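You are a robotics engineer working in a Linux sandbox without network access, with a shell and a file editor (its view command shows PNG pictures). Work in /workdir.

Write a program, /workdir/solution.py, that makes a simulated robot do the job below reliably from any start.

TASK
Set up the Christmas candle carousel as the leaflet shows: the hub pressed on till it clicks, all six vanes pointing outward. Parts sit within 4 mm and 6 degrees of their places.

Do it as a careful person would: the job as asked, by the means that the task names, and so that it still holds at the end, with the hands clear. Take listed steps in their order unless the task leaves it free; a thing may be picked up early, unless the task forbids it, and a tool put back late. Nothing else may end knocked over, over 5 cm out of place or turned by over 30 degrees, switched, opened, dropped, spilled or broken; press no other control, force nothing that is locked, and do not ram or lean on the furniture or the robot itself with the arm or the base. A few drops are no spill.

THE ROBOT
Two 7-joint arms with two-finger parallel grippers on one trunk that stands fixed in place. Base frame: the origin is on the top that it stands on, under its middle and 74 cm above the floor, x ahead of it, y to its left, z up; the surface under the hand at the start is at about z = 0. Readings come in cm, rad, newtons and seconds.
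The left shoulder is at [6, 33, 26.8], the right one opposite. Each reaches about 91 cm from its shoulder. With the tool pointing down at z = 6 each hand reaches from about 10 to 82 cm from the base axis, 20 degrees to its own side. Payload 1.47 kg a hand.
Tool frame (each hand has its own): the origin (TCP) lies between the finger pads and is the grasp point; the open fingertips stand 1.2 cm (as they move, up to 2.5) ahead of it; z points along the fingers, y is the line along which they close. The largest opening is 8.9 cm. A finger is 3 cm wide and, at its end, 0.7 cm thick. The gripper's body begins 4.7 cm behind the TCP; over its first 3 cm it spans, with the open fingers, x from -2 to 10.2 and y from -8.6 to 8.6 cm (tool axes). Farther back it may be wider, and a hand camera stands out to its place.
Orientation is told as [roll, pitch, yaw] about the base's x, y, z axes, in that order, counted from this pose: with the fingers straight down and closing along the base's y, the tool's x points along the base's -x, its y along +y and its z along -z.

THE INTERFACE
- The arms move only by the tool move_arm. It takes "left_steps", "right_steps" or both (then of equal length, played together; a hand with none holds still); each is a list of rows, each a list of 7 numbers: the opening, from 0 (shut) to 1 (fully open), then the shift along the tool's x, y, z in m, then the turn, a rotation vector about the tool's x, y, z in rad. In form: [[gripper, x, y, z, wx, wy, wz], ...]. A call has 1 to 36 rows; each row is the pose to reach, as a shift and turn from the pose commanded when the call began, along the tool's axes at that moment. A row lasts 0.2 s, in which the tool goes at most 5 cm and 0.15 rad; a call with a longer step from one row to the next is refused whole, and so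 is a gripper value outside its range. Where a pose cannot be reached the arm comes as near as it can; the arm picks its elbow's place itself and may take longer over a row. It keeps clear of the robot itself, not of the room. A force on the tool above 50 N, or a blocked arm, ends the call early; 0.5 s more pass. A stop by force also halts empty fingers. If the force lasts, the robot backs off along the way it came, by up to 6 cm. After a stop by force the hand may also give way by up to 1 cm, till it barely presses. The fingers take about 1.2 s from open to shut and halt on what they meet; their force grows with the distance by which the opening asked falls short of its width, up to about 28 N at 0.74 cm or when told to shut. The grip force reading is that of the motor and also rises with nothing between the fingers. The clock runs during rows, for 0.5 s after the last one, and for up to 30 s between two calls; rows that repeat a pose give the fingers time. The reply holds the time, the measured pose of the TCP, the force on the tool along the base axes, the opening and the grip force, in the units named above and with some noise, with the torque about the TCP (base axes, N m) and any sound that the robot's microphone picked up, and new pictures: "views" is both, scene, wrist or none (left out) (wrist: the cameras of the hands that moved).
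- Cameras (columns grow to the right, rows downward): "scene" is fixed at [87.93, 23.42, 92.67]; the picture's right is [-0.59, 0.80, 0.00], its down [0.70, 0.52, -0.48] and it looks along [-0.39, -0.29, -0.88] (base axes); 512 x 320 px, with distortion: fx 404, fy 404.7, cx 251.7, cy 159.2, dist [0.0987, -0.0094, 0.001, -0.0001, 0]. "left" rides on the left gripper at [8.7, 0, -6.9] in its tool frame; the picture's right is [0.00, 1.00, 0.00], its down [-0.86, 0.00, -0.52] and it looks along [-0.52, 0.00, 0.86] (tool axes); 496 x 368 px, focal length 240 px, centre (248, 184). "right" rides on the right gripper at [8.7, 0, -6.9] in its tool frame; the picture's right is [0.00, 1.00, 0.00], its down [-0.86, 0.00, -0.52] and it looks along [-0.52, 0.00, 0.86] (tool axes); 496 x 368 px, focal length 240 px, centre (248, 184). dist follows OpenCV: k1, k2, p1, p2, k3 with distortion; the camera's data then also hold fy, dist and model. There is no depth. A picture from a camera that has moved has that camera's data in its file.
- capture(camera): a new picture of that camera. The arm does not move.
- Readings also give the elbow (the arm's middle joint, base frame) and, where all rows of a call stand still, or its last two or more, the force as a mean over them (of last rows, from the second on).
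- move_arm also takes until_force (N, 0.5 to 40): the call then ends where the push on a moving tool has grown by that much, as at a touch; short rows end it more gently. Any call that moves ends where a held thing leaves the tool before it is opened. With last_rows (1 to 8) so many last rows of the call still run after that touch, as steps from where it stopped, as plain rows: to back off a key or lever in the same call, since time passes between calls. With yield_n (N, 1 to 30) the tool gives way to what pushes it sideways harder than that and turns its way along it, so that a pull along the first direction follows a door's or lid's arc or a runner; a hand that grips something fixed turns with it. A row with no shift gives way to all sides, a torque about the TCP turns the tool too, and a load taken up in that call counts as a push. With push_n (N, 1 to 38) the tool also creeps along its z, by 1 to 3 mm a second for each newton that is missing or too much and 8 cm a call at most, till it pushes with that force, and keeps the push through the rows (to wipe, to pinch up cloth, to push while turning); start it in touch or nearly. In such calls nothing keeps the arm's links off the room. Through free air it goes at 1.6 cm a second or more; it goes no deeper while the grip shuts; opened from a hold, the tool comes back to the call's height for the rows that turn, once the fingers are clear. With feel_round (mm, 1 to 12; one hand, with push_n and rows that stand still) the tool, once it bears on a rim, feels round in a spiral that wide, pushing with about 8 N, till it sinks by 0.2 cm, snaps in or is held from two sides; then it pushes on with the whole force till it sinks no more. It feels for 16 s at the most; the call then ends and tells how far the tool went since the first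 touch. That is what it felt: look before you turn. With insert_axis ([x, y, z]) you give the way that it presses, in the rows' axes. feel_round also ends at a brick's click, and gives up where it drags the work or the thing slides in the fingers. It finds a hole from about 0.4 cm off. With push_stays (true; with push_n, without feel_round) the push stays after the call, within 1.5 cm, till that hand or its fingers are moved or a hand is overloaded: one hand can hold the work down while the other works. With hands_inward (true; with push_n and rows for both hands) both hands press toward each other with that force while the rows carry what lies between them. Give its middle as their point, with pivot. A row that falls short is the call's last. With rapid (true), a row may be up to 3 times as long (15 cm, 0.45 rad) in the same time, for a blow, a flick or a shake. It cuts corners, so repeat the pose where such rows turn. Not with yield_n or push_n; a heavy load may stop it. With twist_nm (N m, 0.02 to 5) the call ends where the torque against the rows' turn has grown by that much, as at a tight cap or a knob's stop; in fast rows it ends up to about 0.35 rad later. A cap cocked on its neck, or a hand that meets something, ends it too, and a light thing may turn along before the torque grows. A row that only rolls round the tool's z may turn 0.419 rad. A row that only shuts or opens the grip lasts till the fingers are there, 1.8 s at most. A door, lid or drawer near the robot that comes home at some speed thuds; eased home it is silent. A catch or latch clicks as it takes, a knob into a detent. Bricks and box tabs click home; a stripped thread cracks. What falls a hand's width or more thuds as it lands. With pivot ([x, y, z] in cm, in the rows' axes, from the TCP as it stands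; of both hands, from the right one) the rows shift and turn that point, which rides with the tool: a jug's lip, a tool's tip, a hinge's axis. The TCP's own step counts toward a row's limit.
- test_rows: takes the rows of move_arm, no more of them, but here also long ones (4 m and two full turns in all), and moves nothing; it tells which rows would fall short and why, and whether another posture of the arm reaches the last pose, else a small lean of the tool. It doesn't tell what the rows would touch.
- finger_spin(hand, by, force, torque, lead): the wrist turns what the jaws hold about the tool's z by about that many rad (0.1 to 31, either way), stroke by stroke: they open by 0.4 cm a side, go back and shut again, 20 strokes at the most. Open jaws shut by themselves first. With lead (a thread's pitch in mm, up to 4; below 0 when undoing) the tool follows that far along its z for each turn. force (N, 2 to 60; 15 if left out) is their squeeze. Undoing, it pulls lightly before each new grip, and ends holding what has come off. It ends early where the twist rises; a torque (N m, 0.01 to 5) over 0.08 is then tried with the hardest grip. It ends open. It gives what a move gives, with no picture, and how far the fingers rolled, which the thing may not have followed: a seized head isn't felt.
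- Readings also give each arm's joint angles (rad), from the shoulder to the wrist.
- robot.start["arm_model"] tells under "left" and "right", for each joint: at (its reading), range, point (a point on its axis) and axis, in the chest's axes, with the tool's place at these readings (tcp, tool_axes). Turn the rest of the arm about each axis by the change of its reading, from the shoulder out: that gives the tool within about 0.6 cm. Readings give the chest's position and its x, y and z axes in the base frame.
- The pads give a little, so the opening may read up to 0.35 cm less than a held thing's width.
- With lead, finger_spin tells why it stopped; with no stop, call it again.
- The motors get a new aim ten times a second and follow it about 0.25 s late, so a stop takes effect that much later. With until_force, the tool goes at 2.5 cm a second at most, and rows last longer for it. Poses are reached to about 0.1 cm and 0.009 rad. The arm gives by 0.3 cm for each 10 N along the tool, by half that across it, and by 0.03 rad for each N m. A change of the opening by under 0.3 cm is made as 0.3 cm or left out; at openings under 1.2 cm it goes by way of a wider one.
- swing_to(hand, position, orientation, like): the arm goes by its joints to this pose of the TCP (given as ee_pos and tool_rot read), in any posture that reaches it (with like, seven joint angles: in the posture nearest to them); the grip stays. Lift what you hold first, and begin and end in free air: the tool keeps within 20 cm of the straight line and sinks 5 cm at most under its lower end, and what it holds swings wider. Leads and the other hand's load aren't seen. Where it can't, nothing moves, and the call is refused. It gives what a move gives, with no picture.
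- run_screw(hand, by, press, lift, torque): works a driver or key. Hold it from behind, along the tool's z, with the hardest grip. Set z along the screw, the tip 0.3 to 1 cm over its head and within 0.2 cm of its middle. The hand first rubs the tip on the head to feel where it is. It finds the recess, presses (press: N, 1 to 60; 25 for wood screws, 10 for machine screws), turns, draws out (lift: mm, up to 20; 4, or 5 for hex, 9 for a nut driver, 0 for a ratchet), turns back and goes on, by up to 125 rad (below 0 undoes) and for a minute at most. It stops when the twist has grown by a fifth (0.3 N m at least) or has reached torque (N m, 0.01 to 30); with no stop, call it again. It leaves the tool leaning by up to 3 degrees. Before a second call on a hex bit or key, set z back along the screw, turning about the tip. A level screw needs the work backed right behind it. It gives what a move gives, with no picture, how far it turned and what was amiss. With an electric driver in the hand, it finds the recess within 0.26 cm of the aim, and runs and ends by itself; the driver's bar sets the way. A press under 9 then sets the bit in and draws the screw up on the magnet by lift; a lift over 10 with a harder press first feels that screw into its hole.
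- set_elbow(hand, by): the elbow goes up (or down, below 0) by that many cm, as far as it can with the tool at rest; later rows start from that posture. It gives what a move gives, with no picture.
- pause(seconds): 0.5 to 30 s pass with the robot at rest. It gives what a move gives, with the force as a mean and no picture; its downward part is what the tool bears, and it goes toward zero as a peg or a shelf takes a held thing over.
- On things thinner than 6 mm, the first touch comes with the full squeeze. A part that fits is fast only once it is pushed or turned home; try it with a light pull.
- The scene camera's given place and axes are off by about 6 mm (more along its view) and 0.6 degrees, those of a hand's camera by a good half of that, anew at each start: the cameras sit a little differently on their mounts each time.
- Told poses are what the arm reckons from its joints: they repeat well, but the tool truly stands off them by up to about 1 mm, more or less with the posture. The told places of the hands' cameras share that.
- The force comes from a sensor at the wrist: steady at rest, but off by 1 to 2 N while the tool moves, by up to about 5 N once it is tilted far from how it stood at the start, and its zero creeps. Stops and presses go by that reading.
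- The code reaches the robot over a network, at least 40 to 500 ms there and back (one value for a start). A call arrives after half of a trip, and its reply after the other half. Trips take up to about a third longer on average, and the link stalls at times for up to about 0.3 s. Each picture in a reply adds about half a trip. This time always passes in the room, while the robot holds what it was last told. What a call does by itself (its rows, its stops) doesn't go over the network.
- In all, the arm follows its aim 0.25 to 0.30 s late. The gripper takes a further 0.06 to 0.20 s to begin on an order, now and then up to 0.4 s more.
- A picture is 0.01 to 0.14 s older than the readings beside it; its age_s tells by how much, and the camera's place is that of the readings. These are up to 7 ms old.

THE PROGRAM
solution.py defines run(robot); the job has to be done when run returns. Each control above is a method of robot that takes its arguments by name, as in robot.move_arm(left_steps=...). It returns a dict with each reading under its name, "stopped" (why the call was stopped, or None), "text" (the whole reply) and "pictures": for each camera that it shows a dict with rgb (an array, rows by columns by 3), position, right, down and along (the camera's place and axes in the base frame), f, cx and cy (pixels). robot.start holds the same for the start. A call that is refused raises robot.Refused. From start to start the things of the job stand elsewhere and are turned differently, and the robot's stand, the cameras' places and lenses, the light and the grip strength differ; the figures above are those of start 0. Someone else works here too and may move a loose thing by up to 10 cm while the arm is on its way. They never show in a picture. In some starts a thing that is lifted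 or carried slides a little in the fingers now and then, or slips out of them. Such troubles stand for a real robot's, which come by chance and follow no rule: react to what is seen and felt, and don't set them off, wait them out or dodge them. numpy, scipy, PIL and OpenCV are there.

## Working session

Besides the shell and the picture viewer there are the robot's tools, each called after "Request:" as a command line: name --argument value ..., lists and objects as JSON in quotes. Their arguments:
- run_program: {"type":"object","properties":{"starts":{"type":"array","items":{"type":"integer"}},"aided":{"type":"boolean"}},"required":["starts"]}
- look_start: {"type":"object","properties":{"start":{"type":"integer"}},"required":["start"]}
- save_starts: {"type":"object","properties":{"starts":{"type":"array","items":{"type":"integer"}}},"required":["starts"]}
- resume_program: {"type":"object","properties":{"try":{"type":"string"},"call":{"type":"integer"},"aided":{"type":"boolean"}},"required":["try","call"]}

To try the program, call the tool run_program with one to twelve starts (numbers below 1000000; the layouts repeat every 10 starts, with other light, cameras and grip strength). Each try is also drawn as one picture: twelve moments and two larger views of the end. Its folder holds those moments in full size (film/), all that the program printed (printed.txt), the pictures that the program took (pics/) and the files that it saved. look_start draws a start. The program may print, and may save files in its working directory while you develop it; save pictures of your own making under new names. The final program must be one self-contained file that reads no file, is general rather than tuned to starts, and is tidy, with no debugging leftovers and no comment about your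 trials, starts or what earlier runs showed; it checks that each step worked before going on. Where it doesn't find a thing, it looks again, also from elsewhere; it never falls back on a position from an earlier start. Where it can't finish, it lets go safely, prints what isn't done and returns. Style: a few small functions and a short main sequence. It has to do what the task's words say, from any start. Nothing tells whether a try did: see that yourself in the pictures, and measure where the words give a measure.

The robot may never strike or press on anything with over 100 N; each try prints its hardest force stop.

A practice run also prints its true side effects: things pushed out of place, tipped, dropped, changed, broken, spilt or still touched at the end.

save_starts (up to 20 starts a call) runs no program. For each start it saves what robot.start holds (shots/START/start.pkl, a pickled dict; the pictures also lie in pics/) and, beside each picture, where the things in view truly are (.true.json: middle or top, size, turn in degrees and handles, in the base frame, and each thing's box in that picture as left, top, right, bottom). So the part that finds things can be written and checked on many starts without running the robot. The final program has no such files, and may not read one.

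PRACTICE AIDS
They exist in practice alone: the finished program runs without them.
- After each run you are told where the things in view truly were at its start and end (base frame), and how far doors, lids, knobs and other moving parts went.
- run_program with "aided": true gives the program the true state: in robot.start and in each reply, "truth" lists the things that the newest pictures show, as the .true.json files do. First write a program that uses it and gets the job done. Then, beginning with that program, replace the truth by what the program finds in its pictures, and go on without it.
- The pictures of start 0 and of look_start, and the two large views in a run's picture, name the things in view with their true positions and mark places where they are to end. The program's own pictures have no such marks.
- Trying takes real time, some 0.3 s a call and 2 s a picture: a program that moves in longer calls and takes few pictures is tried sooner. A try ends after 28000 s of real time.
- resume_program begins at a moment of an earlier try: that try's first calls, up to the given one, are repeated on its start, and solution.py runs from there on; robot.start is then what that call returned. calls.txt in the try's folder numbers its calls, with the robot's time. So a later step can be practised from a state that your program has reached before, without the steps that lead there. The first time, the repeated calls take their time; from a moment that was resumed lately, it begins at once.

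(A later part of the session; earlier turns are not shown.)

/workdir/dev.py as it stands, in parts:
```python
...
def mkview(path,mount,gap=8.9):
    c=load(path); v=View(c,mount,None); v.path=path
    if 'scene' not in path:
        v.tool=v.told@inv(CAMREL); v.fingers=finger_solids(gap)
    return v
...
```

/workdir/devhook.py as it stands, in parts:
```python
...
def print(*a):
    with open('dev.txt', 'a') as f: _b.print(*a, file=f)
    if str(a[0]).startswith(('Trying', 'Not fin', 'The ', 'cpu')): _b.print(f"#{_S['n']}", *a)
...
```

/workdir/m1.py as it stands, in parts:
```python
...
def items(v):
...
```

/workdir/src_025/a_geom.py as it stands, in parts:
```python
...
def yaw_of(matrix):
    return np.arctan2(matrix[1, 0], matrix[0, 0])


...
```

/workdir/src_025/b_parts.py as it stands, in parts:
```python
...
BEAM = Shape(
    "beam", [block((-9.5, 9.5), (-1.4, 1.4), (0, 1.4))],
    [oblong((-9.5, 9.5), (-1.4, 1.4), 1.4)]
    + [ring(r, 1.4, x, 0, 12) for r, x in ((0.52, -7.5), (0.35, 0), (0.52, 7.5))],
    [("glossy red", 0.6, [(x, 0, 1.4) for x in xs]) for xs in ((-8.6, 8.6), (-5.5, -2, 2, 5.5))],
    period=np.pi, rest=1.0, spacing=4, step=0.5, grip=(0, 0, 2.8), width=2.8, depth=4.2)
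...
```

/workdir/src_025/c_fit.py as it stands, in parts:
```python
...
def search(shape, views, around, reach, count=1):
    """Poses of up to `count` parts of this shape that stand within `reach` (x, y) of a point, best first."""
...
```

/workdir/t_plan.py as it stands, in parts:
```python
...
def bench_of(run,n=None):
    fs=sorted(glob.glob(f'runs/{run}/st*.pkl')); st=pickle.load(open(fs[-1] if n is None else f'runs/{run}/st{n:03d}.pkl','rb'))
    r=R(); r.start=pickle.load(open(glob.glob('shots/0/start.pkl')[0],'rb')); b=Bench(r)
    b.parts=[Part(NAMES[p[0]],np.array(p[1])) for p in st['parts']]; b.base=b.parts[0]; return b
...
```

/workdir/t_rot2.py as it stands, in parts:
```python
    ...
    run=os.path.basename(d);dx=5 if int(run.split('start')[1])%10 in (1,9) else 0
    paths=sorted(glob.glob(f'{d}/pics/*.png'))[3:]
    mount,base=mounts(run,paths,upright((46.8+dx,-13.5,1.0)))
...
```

Request:
run_program --starts '[310,421,532,643,754,865,976,1087,2198,3209,4316,5427]'

```text
start 310: the program ran to its end; ended at 920 s after 371 calls; force stops 0; side effects: none; picture: runs/025_start310/film.png
truly, at the start (base frame, cm): white turntable middle [39.3, 21.7, 10.0], turned 90.0 degrees; wooden fir tree middle [53.8, 4.5, 4.3], turned 90.0 degrees; wooden fir tree middle [53.8, 11.5, 4.3], turned 90.0 degrees; turned pillar middle [36.8, 4.5, 8.7], turned 90.0 degrees; turned pillar middle [36.8, 11.0, 8.7], turned 90.0 degrees; red cross beam middle [60.8, 15.5, 1.7], turned 90.0 degrees; short ivory candle middle [45.3, 3.0, 4.6], turned 90.0 degrees; short ivory candle middle [46.5, 7.5, 4.6], turned 90.0 degrees; short ivory candle middle [45.3, 12.0, 4.6], turned 90.0 degrees; short ivory candle middle [46.5, 16.5, 4.6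], turned 90.0 degrees; wooden vane middle [58.3, -35.1, 4.0], turned -90.0 degrees; wooden vane middle [48.3, -35.1, 4.0], turned -90.0 degrees; wooden vane middle [38.3, -35.1, 4.0], turned -90.0 degrees; wooden vane middle [58.3, -48.1, 4.0], turned -90.0 degrees; wooden vane middle [48.3, -48.1, 4.0], turned -90.0 degrees; wooden vane middle [38.3, -48.1, 4.0], turned -90.0 degrees
truly, at the end (base frame, cm): white turntable middle [46.8, -13.5, 11.9], turned 90.0 degrees; wooden fir tree middle [50.4, -13.5, 8.4], turned -179.0 degrees; wooden fir tree middle [43.3, -13.6, 8.4], turned 180.0 degrees; turned pillar middle [46.8, -21.0, 10.4], turned 30.0 degrees; turned pillar middle [46.8, -6.0, 10.4], turned 90.0 degrees; red cross beam middle [46.8, -13.5, 16.9], turned 90.0 degrees; short ivory candle middle [53.4, -20.0, 6.6], turned -1.0 degrees; short ivory candle middle [53.4, -7.0, 6.6], turned 150.0 degrees; short ivory candle middle [40.3, -7.0, 6.6], turned 60.0 degrees; short ivory candle middle [40.4, -20.0, 6.6], turned 60.0 degrees; wooden vane middle [53.5, -9.5, 21.1], turned 31.0 degrees; wooden vane middle [46.7, -5.8, 21.1], turned 91.0 degrees; wooden vane middle [40.1, -9.8, 21.1], turned 151.0 degrees; wooden vane middle [53.6, -17.2, 21.1], turned -29.0 degrees; wooden vane middle [40.2, -17.6, 21.1], turned -149.0 degrees; wooden vane middle [47.0, -21.3, 21.1], turned -89.0 degrees
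Trying again: the fingers met something beside the beam
Trying again: the fingers met something beside the beam
Trying again: the fingers met something beside the beam
Trying again: the fingers met something beside the beam
The hub has clicked.
The carousel is set up.

start 421: the program ran to its end; ended at 888 s after 312 calls; force stops 0; side effects: none; picture: runs/025_start421/film.png
truly, at the start (base frame, cm): white turntable middle [44.3, 21.7, 10.0], turned 90.0 degrees; wooden fir tree middle [58.8, 4.5, 4.3], turned 90.0 degrees; wooden fir tree middle [58.8, 11.5, 4.3], turned 90.0 degrees; turned pillar middle [41.8, 4.5, 8.7], turned 90.0 degrees; turned pillar middle [41.8, 11.0, 8.7], turned 90.0 degrees; red cross beam middle [65.8, 15.5, 1.7], turned 90.0 degrees; short ivory candle middle [50.3, 3.0, 4.6], turned 90.0 degrees; short ivory candle middle [51.5, 7.5, 4.6], turned 90.0 degrees; short ivory candle middle [50.3, 12.0, 4.6], turned 90.0 degrees; short ivory candle middle [51.5, 16.5, 4.6], turned 90.0 degrees; wooden vane middle [63.3, -35.1, 4.0], turned -90.0 degrees; wooden vane middle [53.3, -35.1, 4.0], turned -90.0 degrees; wooden vane middle [43.3, -35.1, 4.0], turned -90.0 degrees; wooden vane middle [63.3, -48.1, 4.0], turned -90.0 degrees; wooden vane middle [53.3, -48.1, 4.0], turned -90.0 degrees; wooden vane middle [43.3, -48.1, 4.0], turned -90.0 degrees
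truly, at the end (base frame, cm): white turntable middle [51.9, -13.5, 11.9], turned 91.0 degrees; wooden fir tree middle [55.4, -13.5, 8.4], turned -179.0 degrees; wooden fir tree middle [48.3, -13.6, 8.4], turned -179.0 degrees; turned pillar middle [51.8, -21.0, 10.4], turned 60.0 degrees; turned pillar middle [51.8, -6.0, 10.4], turned 120.0 degrees; red cross beam middle [51.8, -13.5, 16.9], turned 90.0 degrees; short ivory candle middle [58.3, -20.0, 6.6], turned 0.0 degrees; short ivory candle middle [58.4, -7.0, 6.6], turned 120.0 degrees; short ivory candle middle [45.3, -7.1, 6.6], turned 60.0 degrees; short ivory candle middle [45.3, -20.0, 6.6], turned 59.0 degrees; wooden vane middle [58.4, -9.4, 21.1], turned 32.0 degrees; wooden vane middle [51.6, -5.8, 21.1], turned 92.0 degrees; wooden vane middle [45.0, -9.9, 21.1], turned 152.0 degrees; wooden vane middle [58.7, -17.2, 21.1], turned -28.0 degrees; wooden vane middle [45.3, -17.6, 21.1], turned -148.0 degrees; wooden vane middle [52.1, -21.3, 21.1], turned -88.0 degrees
The hub has clicked.
The carousel is set up.

start 532: the program ran to its end; ended at 727 s after 316 calls; force stops 0; side effects: none; picture: runs/025_start532/film.png
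truly, at the start (base frame, cm): white turntable middle [39.3, 21.7, 10.0], turned 90.0 degrees; wooden fir tree middle [53.8, 4.5, 4.3], turned 90.0 degrees; wooden fir tree middle [53.8, 11.5, 4.3], turned 90.0 degrees; turned pillar middle [36.8, 4.5, 8.7], turned 90.0 degrees; turned pillar middle [36.8, 11.0, 8.7], turned 90.0 degrees; red cross beam middle [60.8, 15.5, 1.7], turned 90.0 degrees; short ivory candle middle [45.3, 3.0, 4.6], turned 90.0 degrees; short ivory candle middle [46.5, 7.5, 4.6], turned 90.0 degrees; short ivory candle middle [45.3, 12.0, 4.6], turned 90.0 degrees; short ivory candle middle [46.5, 16.5, 4.6], turned 90.0 degrees; wooden vane middle [58.3, -35.1, 4.0], turned -90.0 degrees; wooden vane middle [48.3, -35.1, 4.0], turned -90.0 degrees; wooden vane middle [38.3, -35.1, 4.0], turned -90.0 degrees; wooden vane middle [58.3, -48.1, 4.0], turned -90.0 degrees; wooden vane middle [48.3, -48.1, 4.0], turned -90.0 degrees; wooden vane middle [38.3, -48.1, 4.0], turned -90.0 degrees
truly, at the end (base frame, cm): white turntable middle [46.8, -13.5, 11.9], turned 92.0 degrees; wooden fir tree middle [50.3, -13.4, 8.4], turned -178.0 degrees; wooden fir tree middle [43.2, -13.6, 8.4], turned -179.0 degrees; turned pillar middle [46.8, -21.0, 10.4], turned 30.0 degrees; turned pillar middle [46.8, -6.0, 10.4], turned 120.0 degrees; red cross beam middle [46.7, -13.5, 16.9], turned 90.0 degrees; short ivory candle middle [53.3, -20.0, 6.6], turned -1.0 degrees; short ivory candle middle [53.3, -7.0, 6.6], turned 149.0 degrees; short ivory candle middle [40.3, -7.0, 6.6], turned 60.0 degrees; short ivory candle middle [40.3, -20.0, 6.6], turned 60.0 degrees; wooden vane middle [53.4, -9.5, 21.1], turned 31.0 degrees; wooden vane middle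 [46.6, -5.8, 21.1], turned 91.0 degrees; wooden vane middle [40.0, -9.8, 21.1], turned 151.0 degrees; wooden vane middle [53.5, -17.3, 21.1], turned -29.0 degrees; wooden vane middle [40.1, -17.5, 21.1], turned -149.0 degrees; wooden vane middle [46.9, -21.3, 21.1], turned -89.0 degrees
The hub has clicked.
The carousel is set up.

start 643: the program ran to its end; ended at 826 s after 315 calls; force stops 0; side effects: none; picture: runs/025_start643/film.png
truly, at the start (base frame, cm): white turntable middle [39.3, 21.7, 10.0], turned 90.0 degrees; wooden fir tree middle [53.8, 4.5, 4.3], turned 90.0 degrees; wooden fir tree middle [53.8, 11.5, 4.3], turned 90.0 degrees; turned pillar middle [36.8, 4.5, 8.7], turned 90.0 degrees; turned pillar middle [36.8, 11.0, 8.7], turned 90.0 degrees; red cross beam middle [60.8, 15.5, 1.7], turned 90.0 degrees; short ivory candle middle [45.3, 3.0, 4.6], turned 90.0 degrees; short ivory candle middle [46.5, 7.5, 4.6], turned 90.0 degrees; short ivory candle middle [45.3, 12.0, 4.6], turned 90.0 degrees; short ivory candle middle [46.5, 16.5, 4.6], turned 90.0 degrees; wooden vane middle [58.3, -35.1, 4.0], turned -90.0 degrees; wooden vane middle [48.3, -35.1, 4.0], turned -90.0 degrees; wooden vane middle [38.3, -35.1, 4.0], turned -90.0 degrees; wooden vane middle [58.3, -48.1, 4.0], turned -90.0 degrees; wooden vane middle [48.3, -48.1, 4.0], turned -90.0 degrees; wooden vane middle [38.3, -48.1, 4.0], turned -90.0 degrees
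truly, at the end (base frame, cm): white turntable middle [46.8, -13.5, 11.9], turned 90.0 degrees; wooden fir tree middle [50.4, -13.5, 8.4], turned -180.0 degrees; wooden fir tree middle [43.3, -13.5, 8.4], turned 180.0 degrees; turned pillar middle [46.8, -21.0, 10.4], turned 60.0 degrees; turned pillar middle [46.8, -6.0, 10.4], turned 120.0 degrees; red cross beam middle [46.8, -13.5, 16.9], turned 90.0 degrees; short ivory candle middle [53.3, -20.0, 6.6], turned 0.0 degrees; short ivory candle middle [53.3, -7.0, 6.6], turned 150.0 degrees; short ivory candle middle [40.3, -7.0, 6.6], turned 60.0 degrees; short ivory candle middle [40.3, -20.0, 6.6], turned 60.0 degrees; wooden vane middle [53.4, -9.4, 21.1], turned 32.0 degrees; wooden vane middle [46.6, -5.8, 21.1], turned 92.0 degrees; wooden vane middle [40.0, -9.9, 21.1], turned 152.0 degrees; wooden vane middle [53.7, -17.2, 21.1], turned -28.0 degrees; wooden vane middle [40.3, -17.6, 21.1], turned -148.0 degrees; wooden vane middle [47.1, -21.3, 21.1], turned -88.0 degrees
The hub has clicked.
The carousel is set up.

start 754: the program ran to its end; ended at 820 s after 317 calls; force stops 0; side effects: none; picture: runs/025_start754/film.png
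truly, at the start (base frame, cm): white turntable middle [39.3, 21.7, 10.0], turned 90.0 degrees; wooden fir tree middle [53.8, 4.5, 4.3], turned 90.0 degrees; wooden fir tree middle [53.8, 11.5, 4.3], turned 90.0 degrees; turned pillar middle [36.8, 4.5, 8.7], turned 90.0 degrees; turned pillar middle [36.8, 11.0, 8.7], turned 90.0 degrees; red cross beam middle [60.8, 15.5, 1.7], turned 90.0 degrees; short ivory candle middle [45.3, 3.0, 4.6], turned 90.0 degrees; short ivory candle middle [46.5, 7.5, 4.6], turned 90.0 degrees; short ivory candle middle [45.3, 12.0, 4.6], turned 90.0 degrees; short ivory candle middle [46.5, 16.5, 4.6], turned 90.0 degrees; wooden vane middle [58.3, -35.1, 4.0], turned -90.0 degrees; wooden vane middle [48.3, -35.1, 4.0], turned -90.0 degrees; wooden vane middle [38.3, -35.1, 4.0], turned -90.0 degrees; wooden vane middle [58.3, -48.1, 4.0], turned -90.0 degrees; wooden vane middle [48.3, -48.1, 4.0], turned -90.0 degrees; wooden vane middle [38.3, -48.1, 4.0], turned -90.0 degrees
truly, at the end (base frame, cm): white turntable middle [46.9, -13.5, 11.9], turned 91.0 degrees; wooden fir tree middle [50.4, -13.5, 8.4], turned -179.0 degrees; wooden fir tree middle [43.3, -13.5, 8.4], turned -180.0 degrees; turned pillar middle [46.9, -21.0, 10.4], turned -30.0 degrees; turned pillar middle [46.9, -6.1, 10.4], turned 121.0 degrees; red cross beam middle [46.8, -13.5, 16.9], turned 90.0 degrees; short ivory candle middle [53.4, -20.0, 6.6], turned 0.0 degrees; short ivory candle middle [53.3, -7.0, 6.6], turned 150.0 degrees; short ivory candle middle [40.3, -7.0, 6.6], turned 60.0 degrees; short ivory candle middle [40.4, -20.0, 6.6], turned 60.0 degrees; wooden vane middle [53.5, -9.5, 21.1], turned 31.0 degrees; wooden vane middle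 [46.7, -5.8, 21.1], turned 91.0 degrees; wooden vane middle [40.1, -9.8, 21.1], turned 151.0 degrees; wooden vane middle [53.7, -17.2, 21.1], turned -29.0 degrees; wooden vane middle [40.2, -17.5, 21.1], turned -149.0 degrees; wooden vane middle [47.0, -21.3, 21.1], turned -89.0 degrees
The hub has clicked.
The carousel is set up.

start 865: the program ran to its end; ended at 782 s after 304 calls; force stops 0; side effects: none; picture: runs/025_start865/film.png
truly, at the start (base frame, cm): white turntable middle [39.3, 21.7, 10.0], turned 90.0 degrees; wooden fir tree middle [53.8, 4.5, 4.3], turned 90.0 degrees; wooden fir tree middle [53.8, 11.5, 4.3], turned 90.0 degrees; turned pillar middle [36.8, 4.5, 8.7], turned 90.0 degrees; turned pillar middle [36.8, 11.0, 8.7], turned 90.0 degrees; red cross beam middle [60.8, 15.5, 1.7], turned 90.0 degrees; short ivory candle middle [45.3, 3.0, 4.6], turned 90.0 degrees; short ivory candle middle [46.5, 7.5, 4.6], turned 90.0 degrees; short ivory candle middle [45.3, 12.0, 4.6], turned 90.0 degrees; short ivory candle middle [46.5, 16.5, 4.6], turned 90.0 degrees; wooden vane middle [58.3, -35.1, 4.0], turned -90.0 degrees; wooden vane middle [48.3, -35.1, 4.0], turned -90.0 degrees; wooden vane middle [38.3, -35.1, 4.0], turned -90.0 degrees; wooden vane middle [58.3, -48.1, 4.0], turned -90.0 degrees; wooden vane middle [48.3, -48.1, 4.0], turned -90.0 degrees; wooden vane middle [38.3, -48.1, 4.0], turned -90.0 degrees
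truly, at the end (base frame, cm): white turntable middle [46.8, -13.5, 11.9], turned 90.0 degrees; wooden fir tree middle [50.3, -13.5, 8.4], turned 180.0 degrees; wooden fir tree middle [43.2, -13.5, 8.4], turned 179.0 degrees; turned pillar middle [46.7, -21.0, 10.4], turned 60.0 degrees; turned pillar middle [46.8, -6.0, 10.4], turned 120.0 degrees; red cross beam middle [46.7, -13.6, 16.9], turned 90.0 degrees; short ivory candle middle [53.2, -20.0, 6.6], turned -1.0 degrees; short ivory candle middle [53.3, -7.1, 6.6], turned 150.0 degrees; short ivory candle middle [40.2, -7.0, 6.6], turned 60.0 degrees; short ivory candle middle [40.2, -20.0, 6.6], turned 60.0 degrees; wooden vane middle [53.4, -9.6, 21.1], turned 31.0 degrees; wooden vane middle [46.7, -5.8, 21.1], turned 91.0 degrees; wooden vane middle [40.0, -9.7, 21.1], turned 151.0 degrees; wooden vane middle [53.5, -17.4, 21.1], turned -29.0 degrees; wooden vane middle [40.1, -17.5, 21.1], turned -149.0 degrees; wooden vane middle [46.8, -21.3, 21.1], turned -89.0 degrees
The hub has clicked.
The carousel is set up.

start 976: the program ran to its end; ended at 809 s after 304 calls; force stops 0; side effects: none; picture: runs/025_start976/film.png
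truly, at the start (base frame, cm): white turntable middle [39.3, 21.7, 10.0], turned 90.0 degrees; wooden fir tree middle [53.8, 4.5, 4.3], turned 90.0 degrees; wooden fir tree middle [53.8, 11.5, 4.3], turned 90.0 degrees; turned pillar middle [36.8, 4.5, 8.7], turned 90.0 degrees; turned pillar middle [36.8, 11.0, 8.7], turned 90.0 degrees; red cross beam middle [60.8, 15.5, 1.7], turned 90.0 degrees; short ivory candle middle [45.3, 3.0, 4.6], turned 90.0 degrees; short ivory candle middle [46.5, 7.5, 4.6], turned 90.0 degrees; short ivory candle middle [45.3, 12.0, 4.6], turned 90.0 degrees; short ivory candle middle [46.5, 16.5, 4.6], turned 90.0 degrees; wooden vane middle [58.3, -35.1, 4.0], turned -90.0 degrees; wooden vane middle [48.3, -35.1, 4.0], turned -90.0 degrees; wooden vane middle [38.3, -35.1, 4.0], turned -90.0 degrees; wooden vane middle [58.3, -48.1, 4.0], turned -90.0 degrees; wooden vane middle [48.3, -48.1, 4.0], turned -90.0 degrees; wooden vane middle [38.3, -48.1, 4.0], turned -90.0 degrees
truly, at the end (base frame, cm): white turntable middle [46.8, -13.5, 11.9], turned 90.0 degrees; wooden fir tree middle [50.4, -13.6, 8.4], turned 180.0 degrees; wooden fir tree middle [43.3, -13.5, 8.4], turned 180.0 degrees; turned pillar middle [46.8, -21.0, 10.4], turned -31.0 degrees; turned pillar middle [46.8, -6.0, 10.4], turned 119.0 degrees; red cross beam middle [46.8, -13.5, 16.9], turned 90.0 degrees; short ivory candle middle [53.3, -20.0, 6.6], turned 0.0 degrees; short ivory candle middle [53.3, -7.1, 6.6], turned 150.0 degrees; short ivory candle middle [40.3, -7.0, 6.6], turned 60.0 degrees; short ivory candle middle [40.3, -20.0, 6.6], turned 60.0 degrees; wooden vane middle [53.6, -9.7, 21.1], turned 29.0 degrees; wooden vane middle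 [47.0, -5.8, 21.1], turned 89.0 degrees; wooden vane middle [40.2, -9.6, 21.1], turned 149.0 degrees; wooden vane middle [53.5, -17.5, 21.1], turned -31.0 degrees; wooden vane middle [40.1, -17.3, 21.1], turned -151.0 degrees; wooden vane middle [46.7, -21.3, 21.1], turned -91.0 degrees
The hub has clicked.
The carousel is set up.

start 1087: the program ran to its end; ended at 845 s after 324 calls; force stops 0; side effects: none; picture: runs/025_start1087/film.png
truly, at the start (base frame, cm): white turntable middle [39.3, 21.7, 10.0], turned 90.0 degrees; wooden fir tree middle [53.8, 4.5, 4.3], turned 90.0 degrees; wooden fir tree middle [53.8, 11.5, 4.3], turned 90.0 degrees; turned pillar middle [36.8, 4.5, 8.7], turned 90.0 degrees; turned pillar middle [36.8, 11.0, 8.7], turned 90.0 degrees; red cross beam middle [60.8, 15.5, 1.7], turned 90.0 degrees; short ivory candle middle [45.3, 3.0, 4.6], turned 90.0 degrees; short ivory candle middle [46.5, 7.5, 4.6], turned 90.0 degrees; short ivory candle middle [45.3, 12.0, 4.6], turned 90.0 degrees; short ivory candle middle [46.5, 16.5, 4.6], turned 90.0 degrees; wooden vane middle [58.3, -35.1, 4.0], turned -90.0 degrees; wooden vane middle [48.3, -35.1, 4.0], turned -90.0 degrees; wooden vane middle [38.3, -35.1, 4.0], turned -90.0 degrees; wooden vane middle [58.3, -48.1, 4.0], turned -90.0 degrees; wooden vane middle [48.3, -48.1, 4.0], turned -90.0 degrees; wooden vane middle [38.3, -48.1, 4.0], turned -90.0 degrees
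truly, at the end (base frame, cm): white turntable middle [46.8, -13.5, 11.9], turned 89.0 degrees; wooden fir tree middle [50.4, -13.6, 8.4], turned -169.0 degrees; wooden fir tree middle [43.2, -13.4, 8.4], turned 178.0 degrees; turned pillar middle [46.8, -21.0, 10.4], turned 60.0 degrees; turned pillar middle [46.8, -6.0, 10.4], turned 89.0 degrees; red cross beam middle [46.8, -13.5, 16.9], turned 90.0 degrees; short ivory candle middle [53.3, -20.0, 6.6], turned 0.0 degrees; short ivory candle middle [53.3, -7.0, 6.6], turned 150.0 degrees; short ivory candle middle [40.3, -7.0, 6.6], turned 60.0 degrees; short ivory candle middle [40.3, -20.0, 6.6], turned 60.0 degrees; wooden vane middle [53.4, -9.5, 21.1], turned 31.0 degrees; wooden vane middle [46.7, -5.8, 21.1], turned 91.0 degrees; wooden vane middle [40.0, -9.7, 21.1], turned 151.0 degrees; wooden vane middle [53.6, -17.2, 21.1], turned -29.0 degrees; wooden vane middle [40.2, -17.5, 21.1], turned -149.0 degrees; wooden vane middle [46.9, -21.3, 21.1], turned -89.0 degrees
Trying again: stopped in row 4 (left hand): the held thing left the tool; the commanded pose is now the measured one
The hub has clicked.
The carousel is set up.

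start 2198: the program ran to its end; ended at 744 s after 312 calls; force stops 0; side effects: none; picture: runs/025_start2198/film.png
truly, at the start (base frame, cm): white turntable middle [39.3, 21.7, 10.0], turned 90.0 degrees; wooden fir tree middle [53.8, 4.5, 4.3], turned 90.0 degrees; wooden fir tree middle [53.8, 11.5, 4.3], turned 90.0 degrees; turned pillar middle [36.8, 4.5, 8.7], turned 90.0 degrees; turned pillar middle [36.8, 11.0, 8.7], turned 90.0 degrees; red cross beam middle [60.8, 15.5, 1.7], turned 90.0 degrees; short ivory candle middle [45.3, 3.0, 4.6], turned 90.0 degrees; short ivory candle middle [46.5, 7.5, 4.6], turned 90.0 degrees; short ivory candle middle [45.3, 12.0, 4.6], turned 90.0 degrees; short ivory candle middle [46.5, 16.5, 4.6], turned 90.0 degrees; wooden vane middle [58.3, -35.1, 4.0], turned -90.0 degrees; wooden vane middle [48.3, -35.1, 4.0], turned -90.0 degrees; wooden vane middle [38.3, -35.1, 4.0], turned -90.0 degrees; wooden vane middle [58.3, -48.1, 4.0], turned -90.0 degrees; wooden vane middle [48.3, -48.1, 4.0], turned -90.0 degrees; wooden vane middle [38.3, -48.1, 4.0], turned -90.0 degrees
truly, at the end (base frame, cm): white turntable middle [46.8, -13.5, 11.9], turned 93.0 degrees; wooden fir tree middle [50.4, -13.3, 8.4], turned -176.0 degrees; wooden fir tree middle [43.3, -13.7, 8.4], turned -178.0 degrees; turned pillar middle [46.8, -21.0, 10.4], turned -30.0 degrees; turned pillar middle [46.8, -6.0, 10.4], turned 120.0 degrees; red cross beam middle [46.8, -13.5, 16.9], turned 90.0 degrees; short ivory candle middle [53.3, -20.0, 6.6], turned 0.0 degrees; short ivory candle middle [53.3, -7.0, 6.6], turned 149.0 degrees; short ivory candle middle [40.3, -7.0, 6.6], turned 60.0 degrees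; short ivory candle middle [40.3, -20.0, 6.6], turned 60.0 degrees; wooden vane middle [53.6, -9.8, 21.1], turned 29.0 degrees; wooden vane middle [47.0, -5.8, 21.1], turned 89.0 degrees; wooden vane middle [40.2, -9.5, 21.1], turned 149.0 degrees; wooden vane middle [53.5, -17.5, 21.1], turned -31.0 degrees; wooden vane middle [40.0, -17.3, 21.1], turned -151.0 degrees; wooden vane middle [46.7, -21.3, 21.1], turned -91.0 degrees
The hub has clicked.
The carousel is set up.

start 3209: the program ran to its end; ended at 812 s after 304 calls; force stops 0; side effects: none; picture: runs/025_start3209/film.png
truly, at the start (base frame, cm): white turntable middle [44.3, 21.7, 10.0], turned 90.0 degrees; wooden fir tree middle [58.8, 4.5, 4.3], turned 90.0 degrees; wooden fir tree middle [58.8, 11.5, 4.3], turned 90.0 degrees; turned pillar middle [41.8, 4.5, 8.7], turned 90.0 degrees; turned pillar middle [41.8, 11.0, 8.7], turned 90.0 degrees; red cross beam middle [65.8, 15.5, 1.7], turned 90.0 degrees; short ivory candle middle [50.3, 3.0, 4.6], turned 90.0 degrees; short ivory candle middle [51.5, 7.5, 4.6], turned 90.0 degrees; short ivory candle middle [50.3, 12.0, 4.6], turned 90.0 degrees; short ivory candle middle [51.5, 16.5, 4.6], turned 90.0 degrees; wooden vane middle [63.3, -35.1, 4.0], turned -90.0 degrees; wooden vane middle [53.3, -35.1, 4.0], turned -90.0 degrees; wooden vane middle [43.3, -35.1, 4.0], turned -90.0 degrees; wooden vane middle [63.3, -48.1, 4.0], turned -90.0 degrees; wooden vane middle [53.3, -48.1, 4.0], turned -90.0 degrees; wooden vane middle [43.3, -48.1, 4.0], turned -90.0 degrees
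truly, at the end (base frame, cm): white turntable middle [51.8, -13.5, 11.9], turned 90.0 degrees; wooden fir tree middle [55.3, -13.5, 8.4], turned 180.0 degrees; wooden fir tree middle [48.2, -13.5, 8.4], turned -180.0 degrees; turned pillar middle [51.7, -21.0, 10.4], turned 60.0 degrees; turned pillar middle [51.7, -6.0, 10.4], turned 120.0 degrees; red cross beam middle [51.7, -13.5, 16.9], turned 90.0 degrees; short ivory candle middle [58.2, -20.0, 6.6], turned -1.0 degrees; short ivory candle middle [58.3, -7.0, 6.6], turned 120.0 degrees; short ivory candle middle [45.2, -20.0, 6.6], turned 60.0 degrees; wooden vane middle [58.4, -9.5, 21.1], turned 31.0 degrees; wooden vane middle [51.7, -5.8, 21.1], turned 91.0 degrees; wooden vane middle [45.0, -9.7, 21.1], turned 151.0 degrees; wooden vane middle [58.5, -17.3, 21.1], turned -29.0 degrees; wooden vane middle [45.1, -17.5, 21.1], turned -149.0 degrees; wooden vane middle [51.9, -21.3, 21.1], turned -89.0 degrees; green vane hub middle [51.8, -13.5, 20.9], turned 31.0 degrees
The hub has clicked.
The carousel is set up.

start 4316: the program ran to its end; ended at 799 s after 313 calls; force stops 0; side effects: none; picture: runs/025_start4316/film.png
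truly, at the start (base frame, cm): white turntable middle [39.3, 21.7, 10.0], turned 90.0 degrees; wooden fir tree middle [53.8, 4.5, 4.3], turned 90.0 degrees; wooden fir tree middle [53.8, 11.5, 4.3], turned 90.0 degrees; turned pillar middle [36.8, 4.5, 8.7], turned 90.0 degrees; turned pillar middle [36.8, 11.0, 8.7], turned 90.0 degrees; red cross beam middle [60.8, 15.5, 1.7], turned 90.0 degrees; short ivory candle middle [45.3, 3.0, 4.6], turned 90.0 degrees; short ivory candle middle [46.5, 7.5, 4.6], turned 90.0 degrees; short ivory candle middle [45.3, 12.0, 4.6], turned 90.0 degrees; short ivory candle middle [46.5, 16.5, 4.6], turned 90.0 degrees; wooden vane middle [58.3, -35.1, 4.0], turned -90.0 degrees; wooden vane middle [48.3, -35.1, 4.0], turned -90.0 degrees; wooden vane middle [38.3, -35.1, 4.0], turned -90.0 degrees; wooden vane middle [58.3, -48.1, 4.0], turned -90.0 degrees; wooden vane middle [48.3, -48.1, 4.0], turned -90.0 degrees; wooden vane middle [38.3, -48.1, 4.0], turned -90.0 degrees
truly, at the end (base frame, cm): white turntable middle [46.8, -13.5, 11.9], turned 90.0 degrees; wooden fir tree middle [50.3, -13.5, 8.4], turned 179.0 degrees; wooden fir tree middle [43.2, -13.5, 8.4], turned 180.0 degrees; turned pillar middle [46.8, -21.0, 10.4], turned 55.0 degrees; turned pillar middle [46.8, -6.0, 10.4], turned 120.0 degrees; red cross beam middle [46.7, -13.5, 16.9], turned 90.0 degrees; short ivory candle middle [53.3, -20.0, 6.6], turned 0.0 degrees; short ivory candle middle [53.3, -7.0, 6.6], turned 150.0 degrees; short ivory candle middle [40.3, -7.0, 6.6], turned 61.0 degrees; short ivory candle middle [40.3, -20.0, 6.6], turned 60.0 degrees; wooden vane middle [53.5, -9.6, 21.1], turned 30.0 degrees; wooden vane middle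 [46.7, -5.8, 21.1], turned 90.0 degrees; wooden vane middle [40.0, -9.7, 21.1], turned 150.0 degrees; wooden vane middle [53.5, -17.4, 21.1], turned -30.0 degrees; wooden vane middle [40.1, -17.5, 21.1], turned -150.0 degrees; wooden vane middle [46.8, -21.3, 21.1], turned -90.0 degrees
The hub has clicked.
The carousel is set up.

start 5427: the program ran to its end; ended at 831 s after 305 calls; force stops 0; side effects: none; picture: runs/025_start5427/film.png
truly, at the start (base frame, cm): white turntable middle [39.3, 21.7, 10.0], turned 90.0 degrees; wooden fir tree middle [53.8, 4.5, 4.3], turned 90.0 degrees; wooden fir tree middle [53.8, 11.5, 4.3], turned 90.0 degrees; turned pillar middle [36.8, 4.5, 8.7], turned 90.0 degrees; turned pillar middle [36.8, 11.0, 8.7], turned 90.0 degrees; red cross beam middle [60.8, 15.5, 1.7], turned 90.0 degrees; short ivory candle middle [45.3, 3.0, 4.6], turned 90.0 degrees; short ivory candle middle [46.5, 7.5, 4.6], turned 90.0 degrees; short ivory candle middle [45.3, 12.0, 4.6], turned 90.0 degrees; short ivory candle middle [46.5, 16.5, 4.6], turned 90.0 degrees; wooden vane middle [58.3, -35.1, 4.0], turned -90.0 degrees; wooden vane middle [48.3, -35.1, 4.0], turned -90.0 degrees; wooden vane middle [38.3, -35.1, 4.0], turned -90.0 degrees; wooden vane middle [58.3, -48.1, 4.0], turned -90.0 degrees; wooden vane middle [48.3, -48.1, 4.0], turned -90.0 degrees; wooden vane middle [38.3, -48.1, 4.0], turned -90.0 degrees
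truly, at the end (base frame, cm): white turntable middle [46.8, -13.5, 11.9], turned 89.0 degrees; wooden fir tree middle [50.4, -13.5, 8.4], turned 179.0 degrees; wooden fir tree middle [43.3, -13.5, 8.4], turned 180.0 degrees; turned pillar middle [46.8, -21.0, 10.4], turned -30.0 degrees; turned pillar middle [46.8, -6.0, 10.4], turned 90.0 degrees; red cross beam middle [46.8, -13.5, 16.9], turned 90.0 degrees; short ivory candle middle [53.4, -20.0, 6.6], turned 0.0 degrees; short ivory candle middle [53.4, -7.0, 6.6], turned 150.0 degrees; short ivory candle middle [40.3, -20.0, 6.6], turned 57.0 degrees; wooden vane middle [53.6, -9.7, 21.1], turned 29.0 degrees; wooden vane middle [46.9, -5.8, 21.1], turned 89.0 degrees; wooden vane middle [40.2, -9.5, 21.1], turned 149.0 degrees; wooden vane middle [53.5, -17.5, 21.1], turned -31.0 degrees; wooden vane middle [40.1, -17.3, 21.1], turned -151.0 degrees; wooden vane middle [46.8, -21.2, 21.1], turned -91.0 degrees; green vane hub middle [46.8, -13.5, 20.9], turned 29.0 degrees
The hub has clicked.
The carousel is set up.
```

```bash
cd /workdir && cmp solution.py solution_025.py && cat t_cand.py; ls runs/025_start310 runs/025_start310/pics | head -30; sed -n 105,185p runs/025_start310/calls.txt | cut -c1-210
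```

```text
from dev import *
ims=[]
for s in (42,44,47,51,52):
    dx=5 if s%10 in (1,9) else 0
    P=upright((40.3+dx,-7,3.01))
    paths=sorted(glob.glob(f'runs/018_start{s}/pics/*_right.png'))[-12:]
    best=[]
    for p in paths:
        v=mkview(p,np.zeros(6),2.8)
        if v.shows(apply(P,CANDLE.points)).mean()<.9: continue
        w,sh=refine(CANDLE,[v],P,CANDLE.flat(.3,0))
        best.append((sh,p,w,v))
    sh,p,w,v=max(best,key=lambda b:b[0])
    print(s,p,round(sh,2),w[:3,3].round(2))
    im=np.clip((v.picture['rgb'][:,:,::-1]/255.)**(1/1.4)*255,0,255).astype(np.uint8).copy()
    c=v.project(apply(P,[(0,0,4)]))[0].astype(int); cv2.circle(im,tuple(int(k) for k in c),30,(255,255,0),1); cv2.putText(im,str(s),(5,20),0,.7,(0,255,255),2)
    ims.append(im)
ims.append(ims[0]*0)
cv2.imwrite('v/cand018.png',np.vstack([np.hstack(ims[:3]),np.hstack(ims[3:])]))
ims=[]
for s in (47,50):
    ims.append(np.hstack([cv2.imread(f'runs/018_start{s}/pics/{n}_left.png') for n in (142,152,160)]))
cv2.imwrite('v/slip018.png',np.vstack(ims))
ims=[]
for s in range(42,54):
    p=sorted(glob.glob(f'runs/018_start{s}/pics/*_right.png'))[-1]
    im=cv2.imread(p); im=np.clip((im/255.)**(1/1.3)*255,0,255).astype(np.uint8); im=cv2.resize(im,(372,276),interpolation=cv2.INTER_AREA); cv2.putText(im,str(s),(5,20),0,.7,(0,255,255),2); ims.append(im)
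cv2.imwrite('v/last018.png',np.vstack([np.hstack(ims[i:i+4]) for i in (0,4,8)]))
runs/025_start310:
calls.txt
film
film.png
pics
printed.txt
solution.py

runs/025_start310/pics:
000_left.json
000_left.png
000_right.json
000_right.png
000_scene.json
000_scene.png
007_left.json
007_left.png
009_left.json
009_left.png
012_left.json
012_left.png
016_left.json
016_left.png
018_left.json
018_left.png
021_left.json
021_left.png
026_right.json
026_right.png
029_right.json
105 284.9 s capture
106 286.8 s move_arm
107 292.2 s move_arm
108 293.7 s move_arm
109 296.0 s move_arm
110 296.2 s capture
111 297.7 s swing_to
112 302.6 s move_arm
113 307.1 s move_arm
114 309.3 s move_arm
115 309.5 s capture
116 311.5 s move_arm
117 313.8 s move_arm
118 316.3 s move_arm
119 320.4 s move_arm
120 320.6 s capture
121 322.8 s move_arm
122 323.0 s capture
123 325.2 s move_arm
124 325.4 s capture
125 333.4 s move_arm
126 335.5 s move_arm
127 335.7 s capture
128 337.8 s move_arm
129 340.5 s move_arm
130 343.0 s move_arm
131 347.2 s move_arm
132 347.3 s capture
133 349.5 s move_arm
134 349.7 s capture
135 351.9 s move_arm
136 352.1 s capture
137 359.6 s move_arm
138 365.6 s move_arm
139 367.7 s move_arm
140 367.9 s capture
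141 369.9 s move_arm
142 372.3 s move_arm
143 375.0 s move_arm
144 376.1 s swing_to
145 382.2 s move_arm
146 387.6 s move_arm
147 387.7 s capture
148 389.9 s move_arm
149 390.1 s capture
150 392.3 s move_arm
151 392.5 s capture
152 400.5 s move_arm
153 402.6 s move_arm
154 402.8 s capture
155 404.9 s move_arm
156 407.7 s move_arm
157 410.4 s move_arm
158 414.5 s move_arm
159 414.7 s capture
160 416.9 s move_arm
161 417.1 s capture
162 419.2 s move_arm
163 419.4 s capture
164 427.0 s move_arm
165 432.9 s move_arm
166 435.1 s move_arm
167 435.2 s capture
168 437.1 s move_arm
169 439.6 s move_arm
170 441.3 s move_arm
171 443.4 s move_arm
172 445.5 s move_arm
173 447.2 s move_arm
174 455.2 s move_arm
175 463.1 s move_arm
176 465.1 s move_arm
177 466.6 s move_arm
178 468.9 s move_arm
179 475.5 s move_arm
180 476.8 s set_elbow
181 481.3 s move_arm
182 483.4 s move_arm
183 483.6 s capture
184 485.4 s move_arm
185 488.1 s move_arm
```

```bash
cd /workdir && grep -n -B6 -A6 "left the tool" runs/025_start1087/calls.txt | cut -c1-220; cat runs/025_start1087/printed.txt
```

```text
Trying again: stopped in row 4 (left hand): the held thing left the tool; the commanded pose is now the measured one
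The hub has clicked.
The carousel is set up.
```

View /workdir/runs/025_start310/film.png

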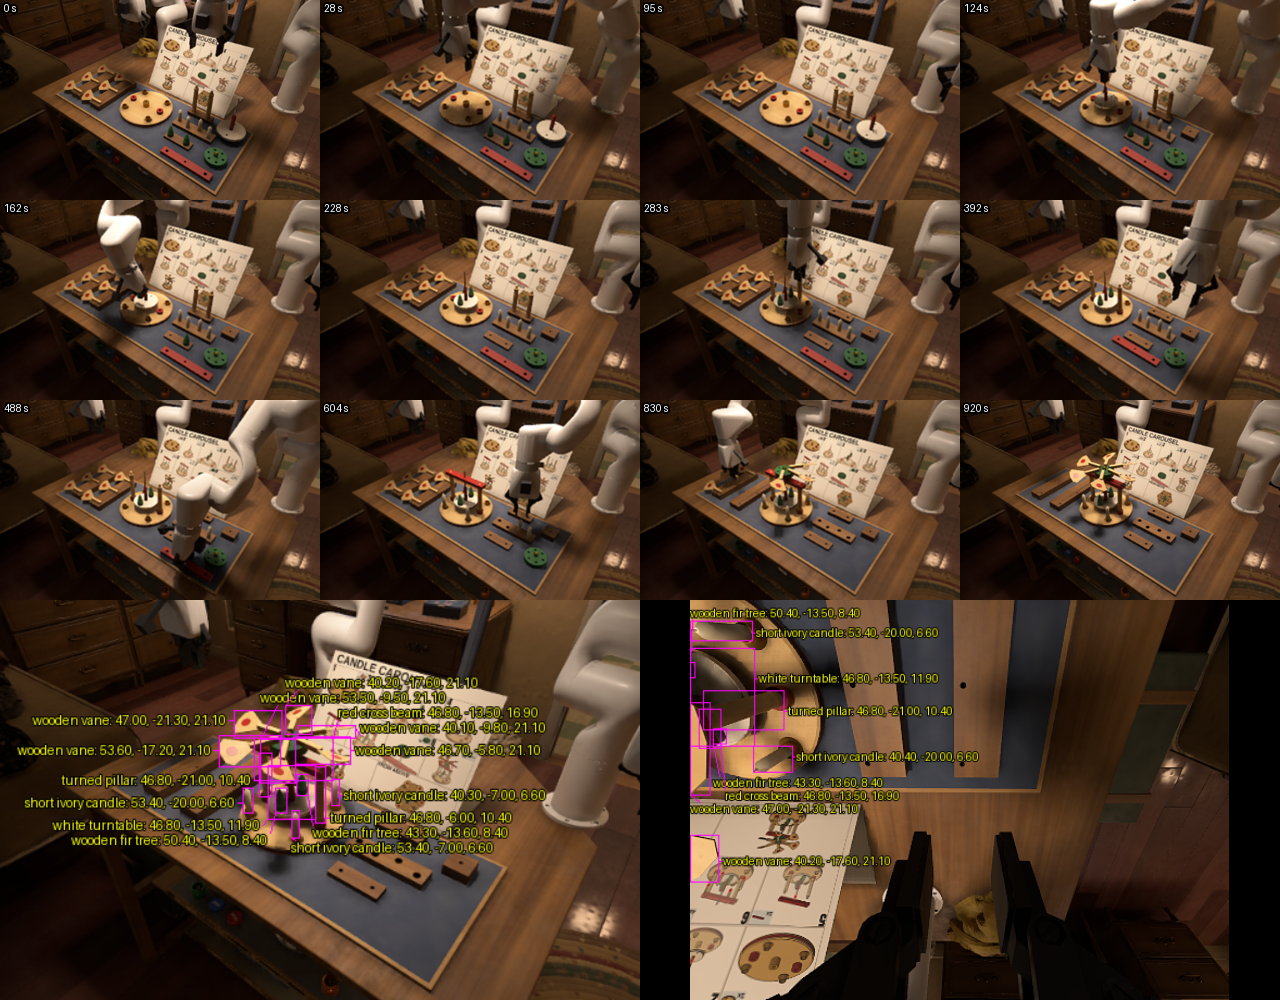

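```bash
cd /workdir && ls runs/025_start310/pics/*.png | sed 's/.*\///' | tr '\n' ' '; echo; python3 - <<'EOF'
from dev import *
def capmap(run):
    d=f'runs/{run}'
    pics=[p for p in sorted(glob.glob(d+'/pics/*.png')) if not os.path.basename(p).startswith('000')]
    calls=[(int(l.split()[0]),float(l.split()[1])) for l in open(d+'/calls.txt') if 'capture' in l and l.split()[0].isdigit()]
    return dict(zip(calls[-len(pics):],pics))
def tile(p,t):
    im=cv2.imread(p); im=np.clip((im/255.)**(1/1.3)*255,0,255).astype(np.uint8); im=cv2.resize(im,(420,312),interpolation=cv2.INTER_AREA); cv2.putText(im,t,(5,20),0,.6,(0,255,255),2); return im
M=capmap('025_start310'); sel=[k for k in M if k[0] in (115,122,127,140,154,167)]
for k in M:
    if 114<k[0]<190:
        v=mkview(M[k],np.zeros(6),4.4); f=search(BEAM,[v],(58,12),(12,12))
        print(k,os.path.basename(M[k]),'tool',v.tool[:3,3].round(1),'beam',[(w[:2,3].round(1).tolist(),round(np.degrees(yaw_of(w)))) for w in f])
ims=[tile(M[k],f'#{k[0]} {k[1]}s') for k in sel]
cv2.imwrite('v/b310.png',np.vstack([np.hstack(ims[:3]),np.hstack(ims[3:])]))
M=capmap('025_start1087'); print([(k[0],os.path.basename(p)[4]) for k,p in M.items()])
EOF
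```

```text
000_left.png 000_right.png 000_scene.png 007_left.png 009_left.png 012_left.png 016_left.png 018_left.png 021_left.png 026_right.png 029_right.png 031_right.png 034_right.png 036_right.png 039_right.png 043_left.png 053_left.png 059_left.png 065_right.png 074_right.png 080_right.png 086_left.png 096_left.png 102_left.png 107_right.png 115_right.png 121_right.png 125_right.png 133_right.png 138_right.png 144_left.png 150_left.png 152_left.png 154_left.png 158_left.png 163_left.png 165_left.png 168_left.png 172_right.png 180_left.png 182_left.png 185_left.png 188_left.png 194_left.png 196_left.png 198_left.png 202_right.png 220_left.png 227_left.png 234_left.png 238_right.png 246_right.png 251_right.png 254_right.png 262_right.png 267_right.png 271_left.png 278_left.png 283_left.png 285_left.png 293_left.png 298_left.png 302_left.png 308_left.png 313_left.png 323_right.png 330_right.png 336_right.png 339_right.png 346_right.png 351_right.png 355_right.png 361_right.png 366_right.png 370_right.png 379_right.png 384_right.png 388_right.png 396_right.png 402_right.png 405_right.png 413_right.png 418_right.png 
(115, 309.5) 144_left.png tool [60.8 15.5  9.8] beam [([62.0, 17.2], 90)]
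(120, 320.6) 150_left.png tool [53.7  9.4 28. ] beam [([58.2, 10.0], 90)]
(122, 323.0) 152_left.png tool [53.9 18.4 28. ] beam [([58.2, 9.9], 90)]
(124, 325.4) 154_left.png tool [53.8 27.4 27.9] beam [([58.2, 10.0], 90)]
(127, 335.7) 158_left.png tool [58.4  9.7  9.8] beam [([58.5, 9.9], 90)]
(132, 347.3) 163_left.png tool [52.6  3.7 28.1] beam [([58.2, 10.0], 90)]
(134, 349.7) 165_left.png tool [52.6 12.7 28. ] beam [([58.2, 9.9], 90)]
(136, 352.1) 168_left.png tool [52.6 21.8 28. ] beam [([58.2, 10.0], 90)]
(140, 367.9) 172_right.png tool [58.5  1.5  9.8] beam []
(147, 387.7) 180_left.png tool [52.7  3.6 28. ] beam [([58.2, 10.0], 90)]
(149, 390.1) 182_left.png tool [52.6 12.7 28. ] beam [([58.2, 9.9], 90)]
(151, 392.5) 185_left.png tool [52.7 21.6 28. ] beam [([58.2, 9.9], 90)]
(154, 402.8) 188_left.png tool [58.4  9.7  9.9] beam [([58.5, 9.9], 90)]
(159, 414.7) 194_left.png tool [52.6  3.7 28. ] beam [([58.2, 10.0], 90)]
(161, 417.1) 196_left.png tool [52.6 12.8 28. ] beam [([58.2, 10.0], 90)]
(163, 419.4) 198_left.png tool [52.6 21.7 28. ] beam [([58.2, 9.9], 90)]
(167, 435.2) 202_right.png tool [58.5  1.5  9.8] beam []
(183, 483.6) 220_left.png tool [60.9 15.7  9.8] beam [([60.9, 15.8], 90)]
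(189, 497.1) 227_left.png tool [ 41.8 -13.5  26.2] beam [([45.8, 10.1], 90)]
[(6, 'l'), (8, 'l'), (10, 'l'), (12, 'l'), (14, 'l'), (16, 'l'), (20, 'r'), (22, 'r'), (24, 'r'), (26, 'r'), (28, 'r'), (30, 'r'), (34, 'l'), (41, 'l'), (46, 'l'), (50, 'r'), (57, 'r'), (62, 'r'), (67, 'l'), (75, 'l'), (80, 'l'), (85, 'r'), (92, 'r'), (97, 'r'), (100, 'r'), (107, 'r'), (112, 'r'), (117, 'l'), (123, 'l'), (129, 'l'), (133, 'r'), (140, 'r'), (145, 'r'), (148, 'r'), (155, 'r'), (160, 'r'), (163, 'l'), (170, 'l'), (175, 'l'), (177, 'l'), (184, 'l'), (189, 'l'), (192, 'l'), (202, 'l'), (204, 'l'), (206, 'l'), (209, 'l'), (215, 'l'), (220, 'l'), (230, 'r'), (237, 'r'), (243, 'r'), (246, 'r'), (253, 'r'), (258, 'r'), (261, 'r'), (267, 'r'), (272, 'r'), (276, 'r'), (284, 'r'), (289, 'r'), (293, 'r'), (301, 'r'), (306, 'r'), (309, 'r'), (317, 'r'), (322, 'r')]
```

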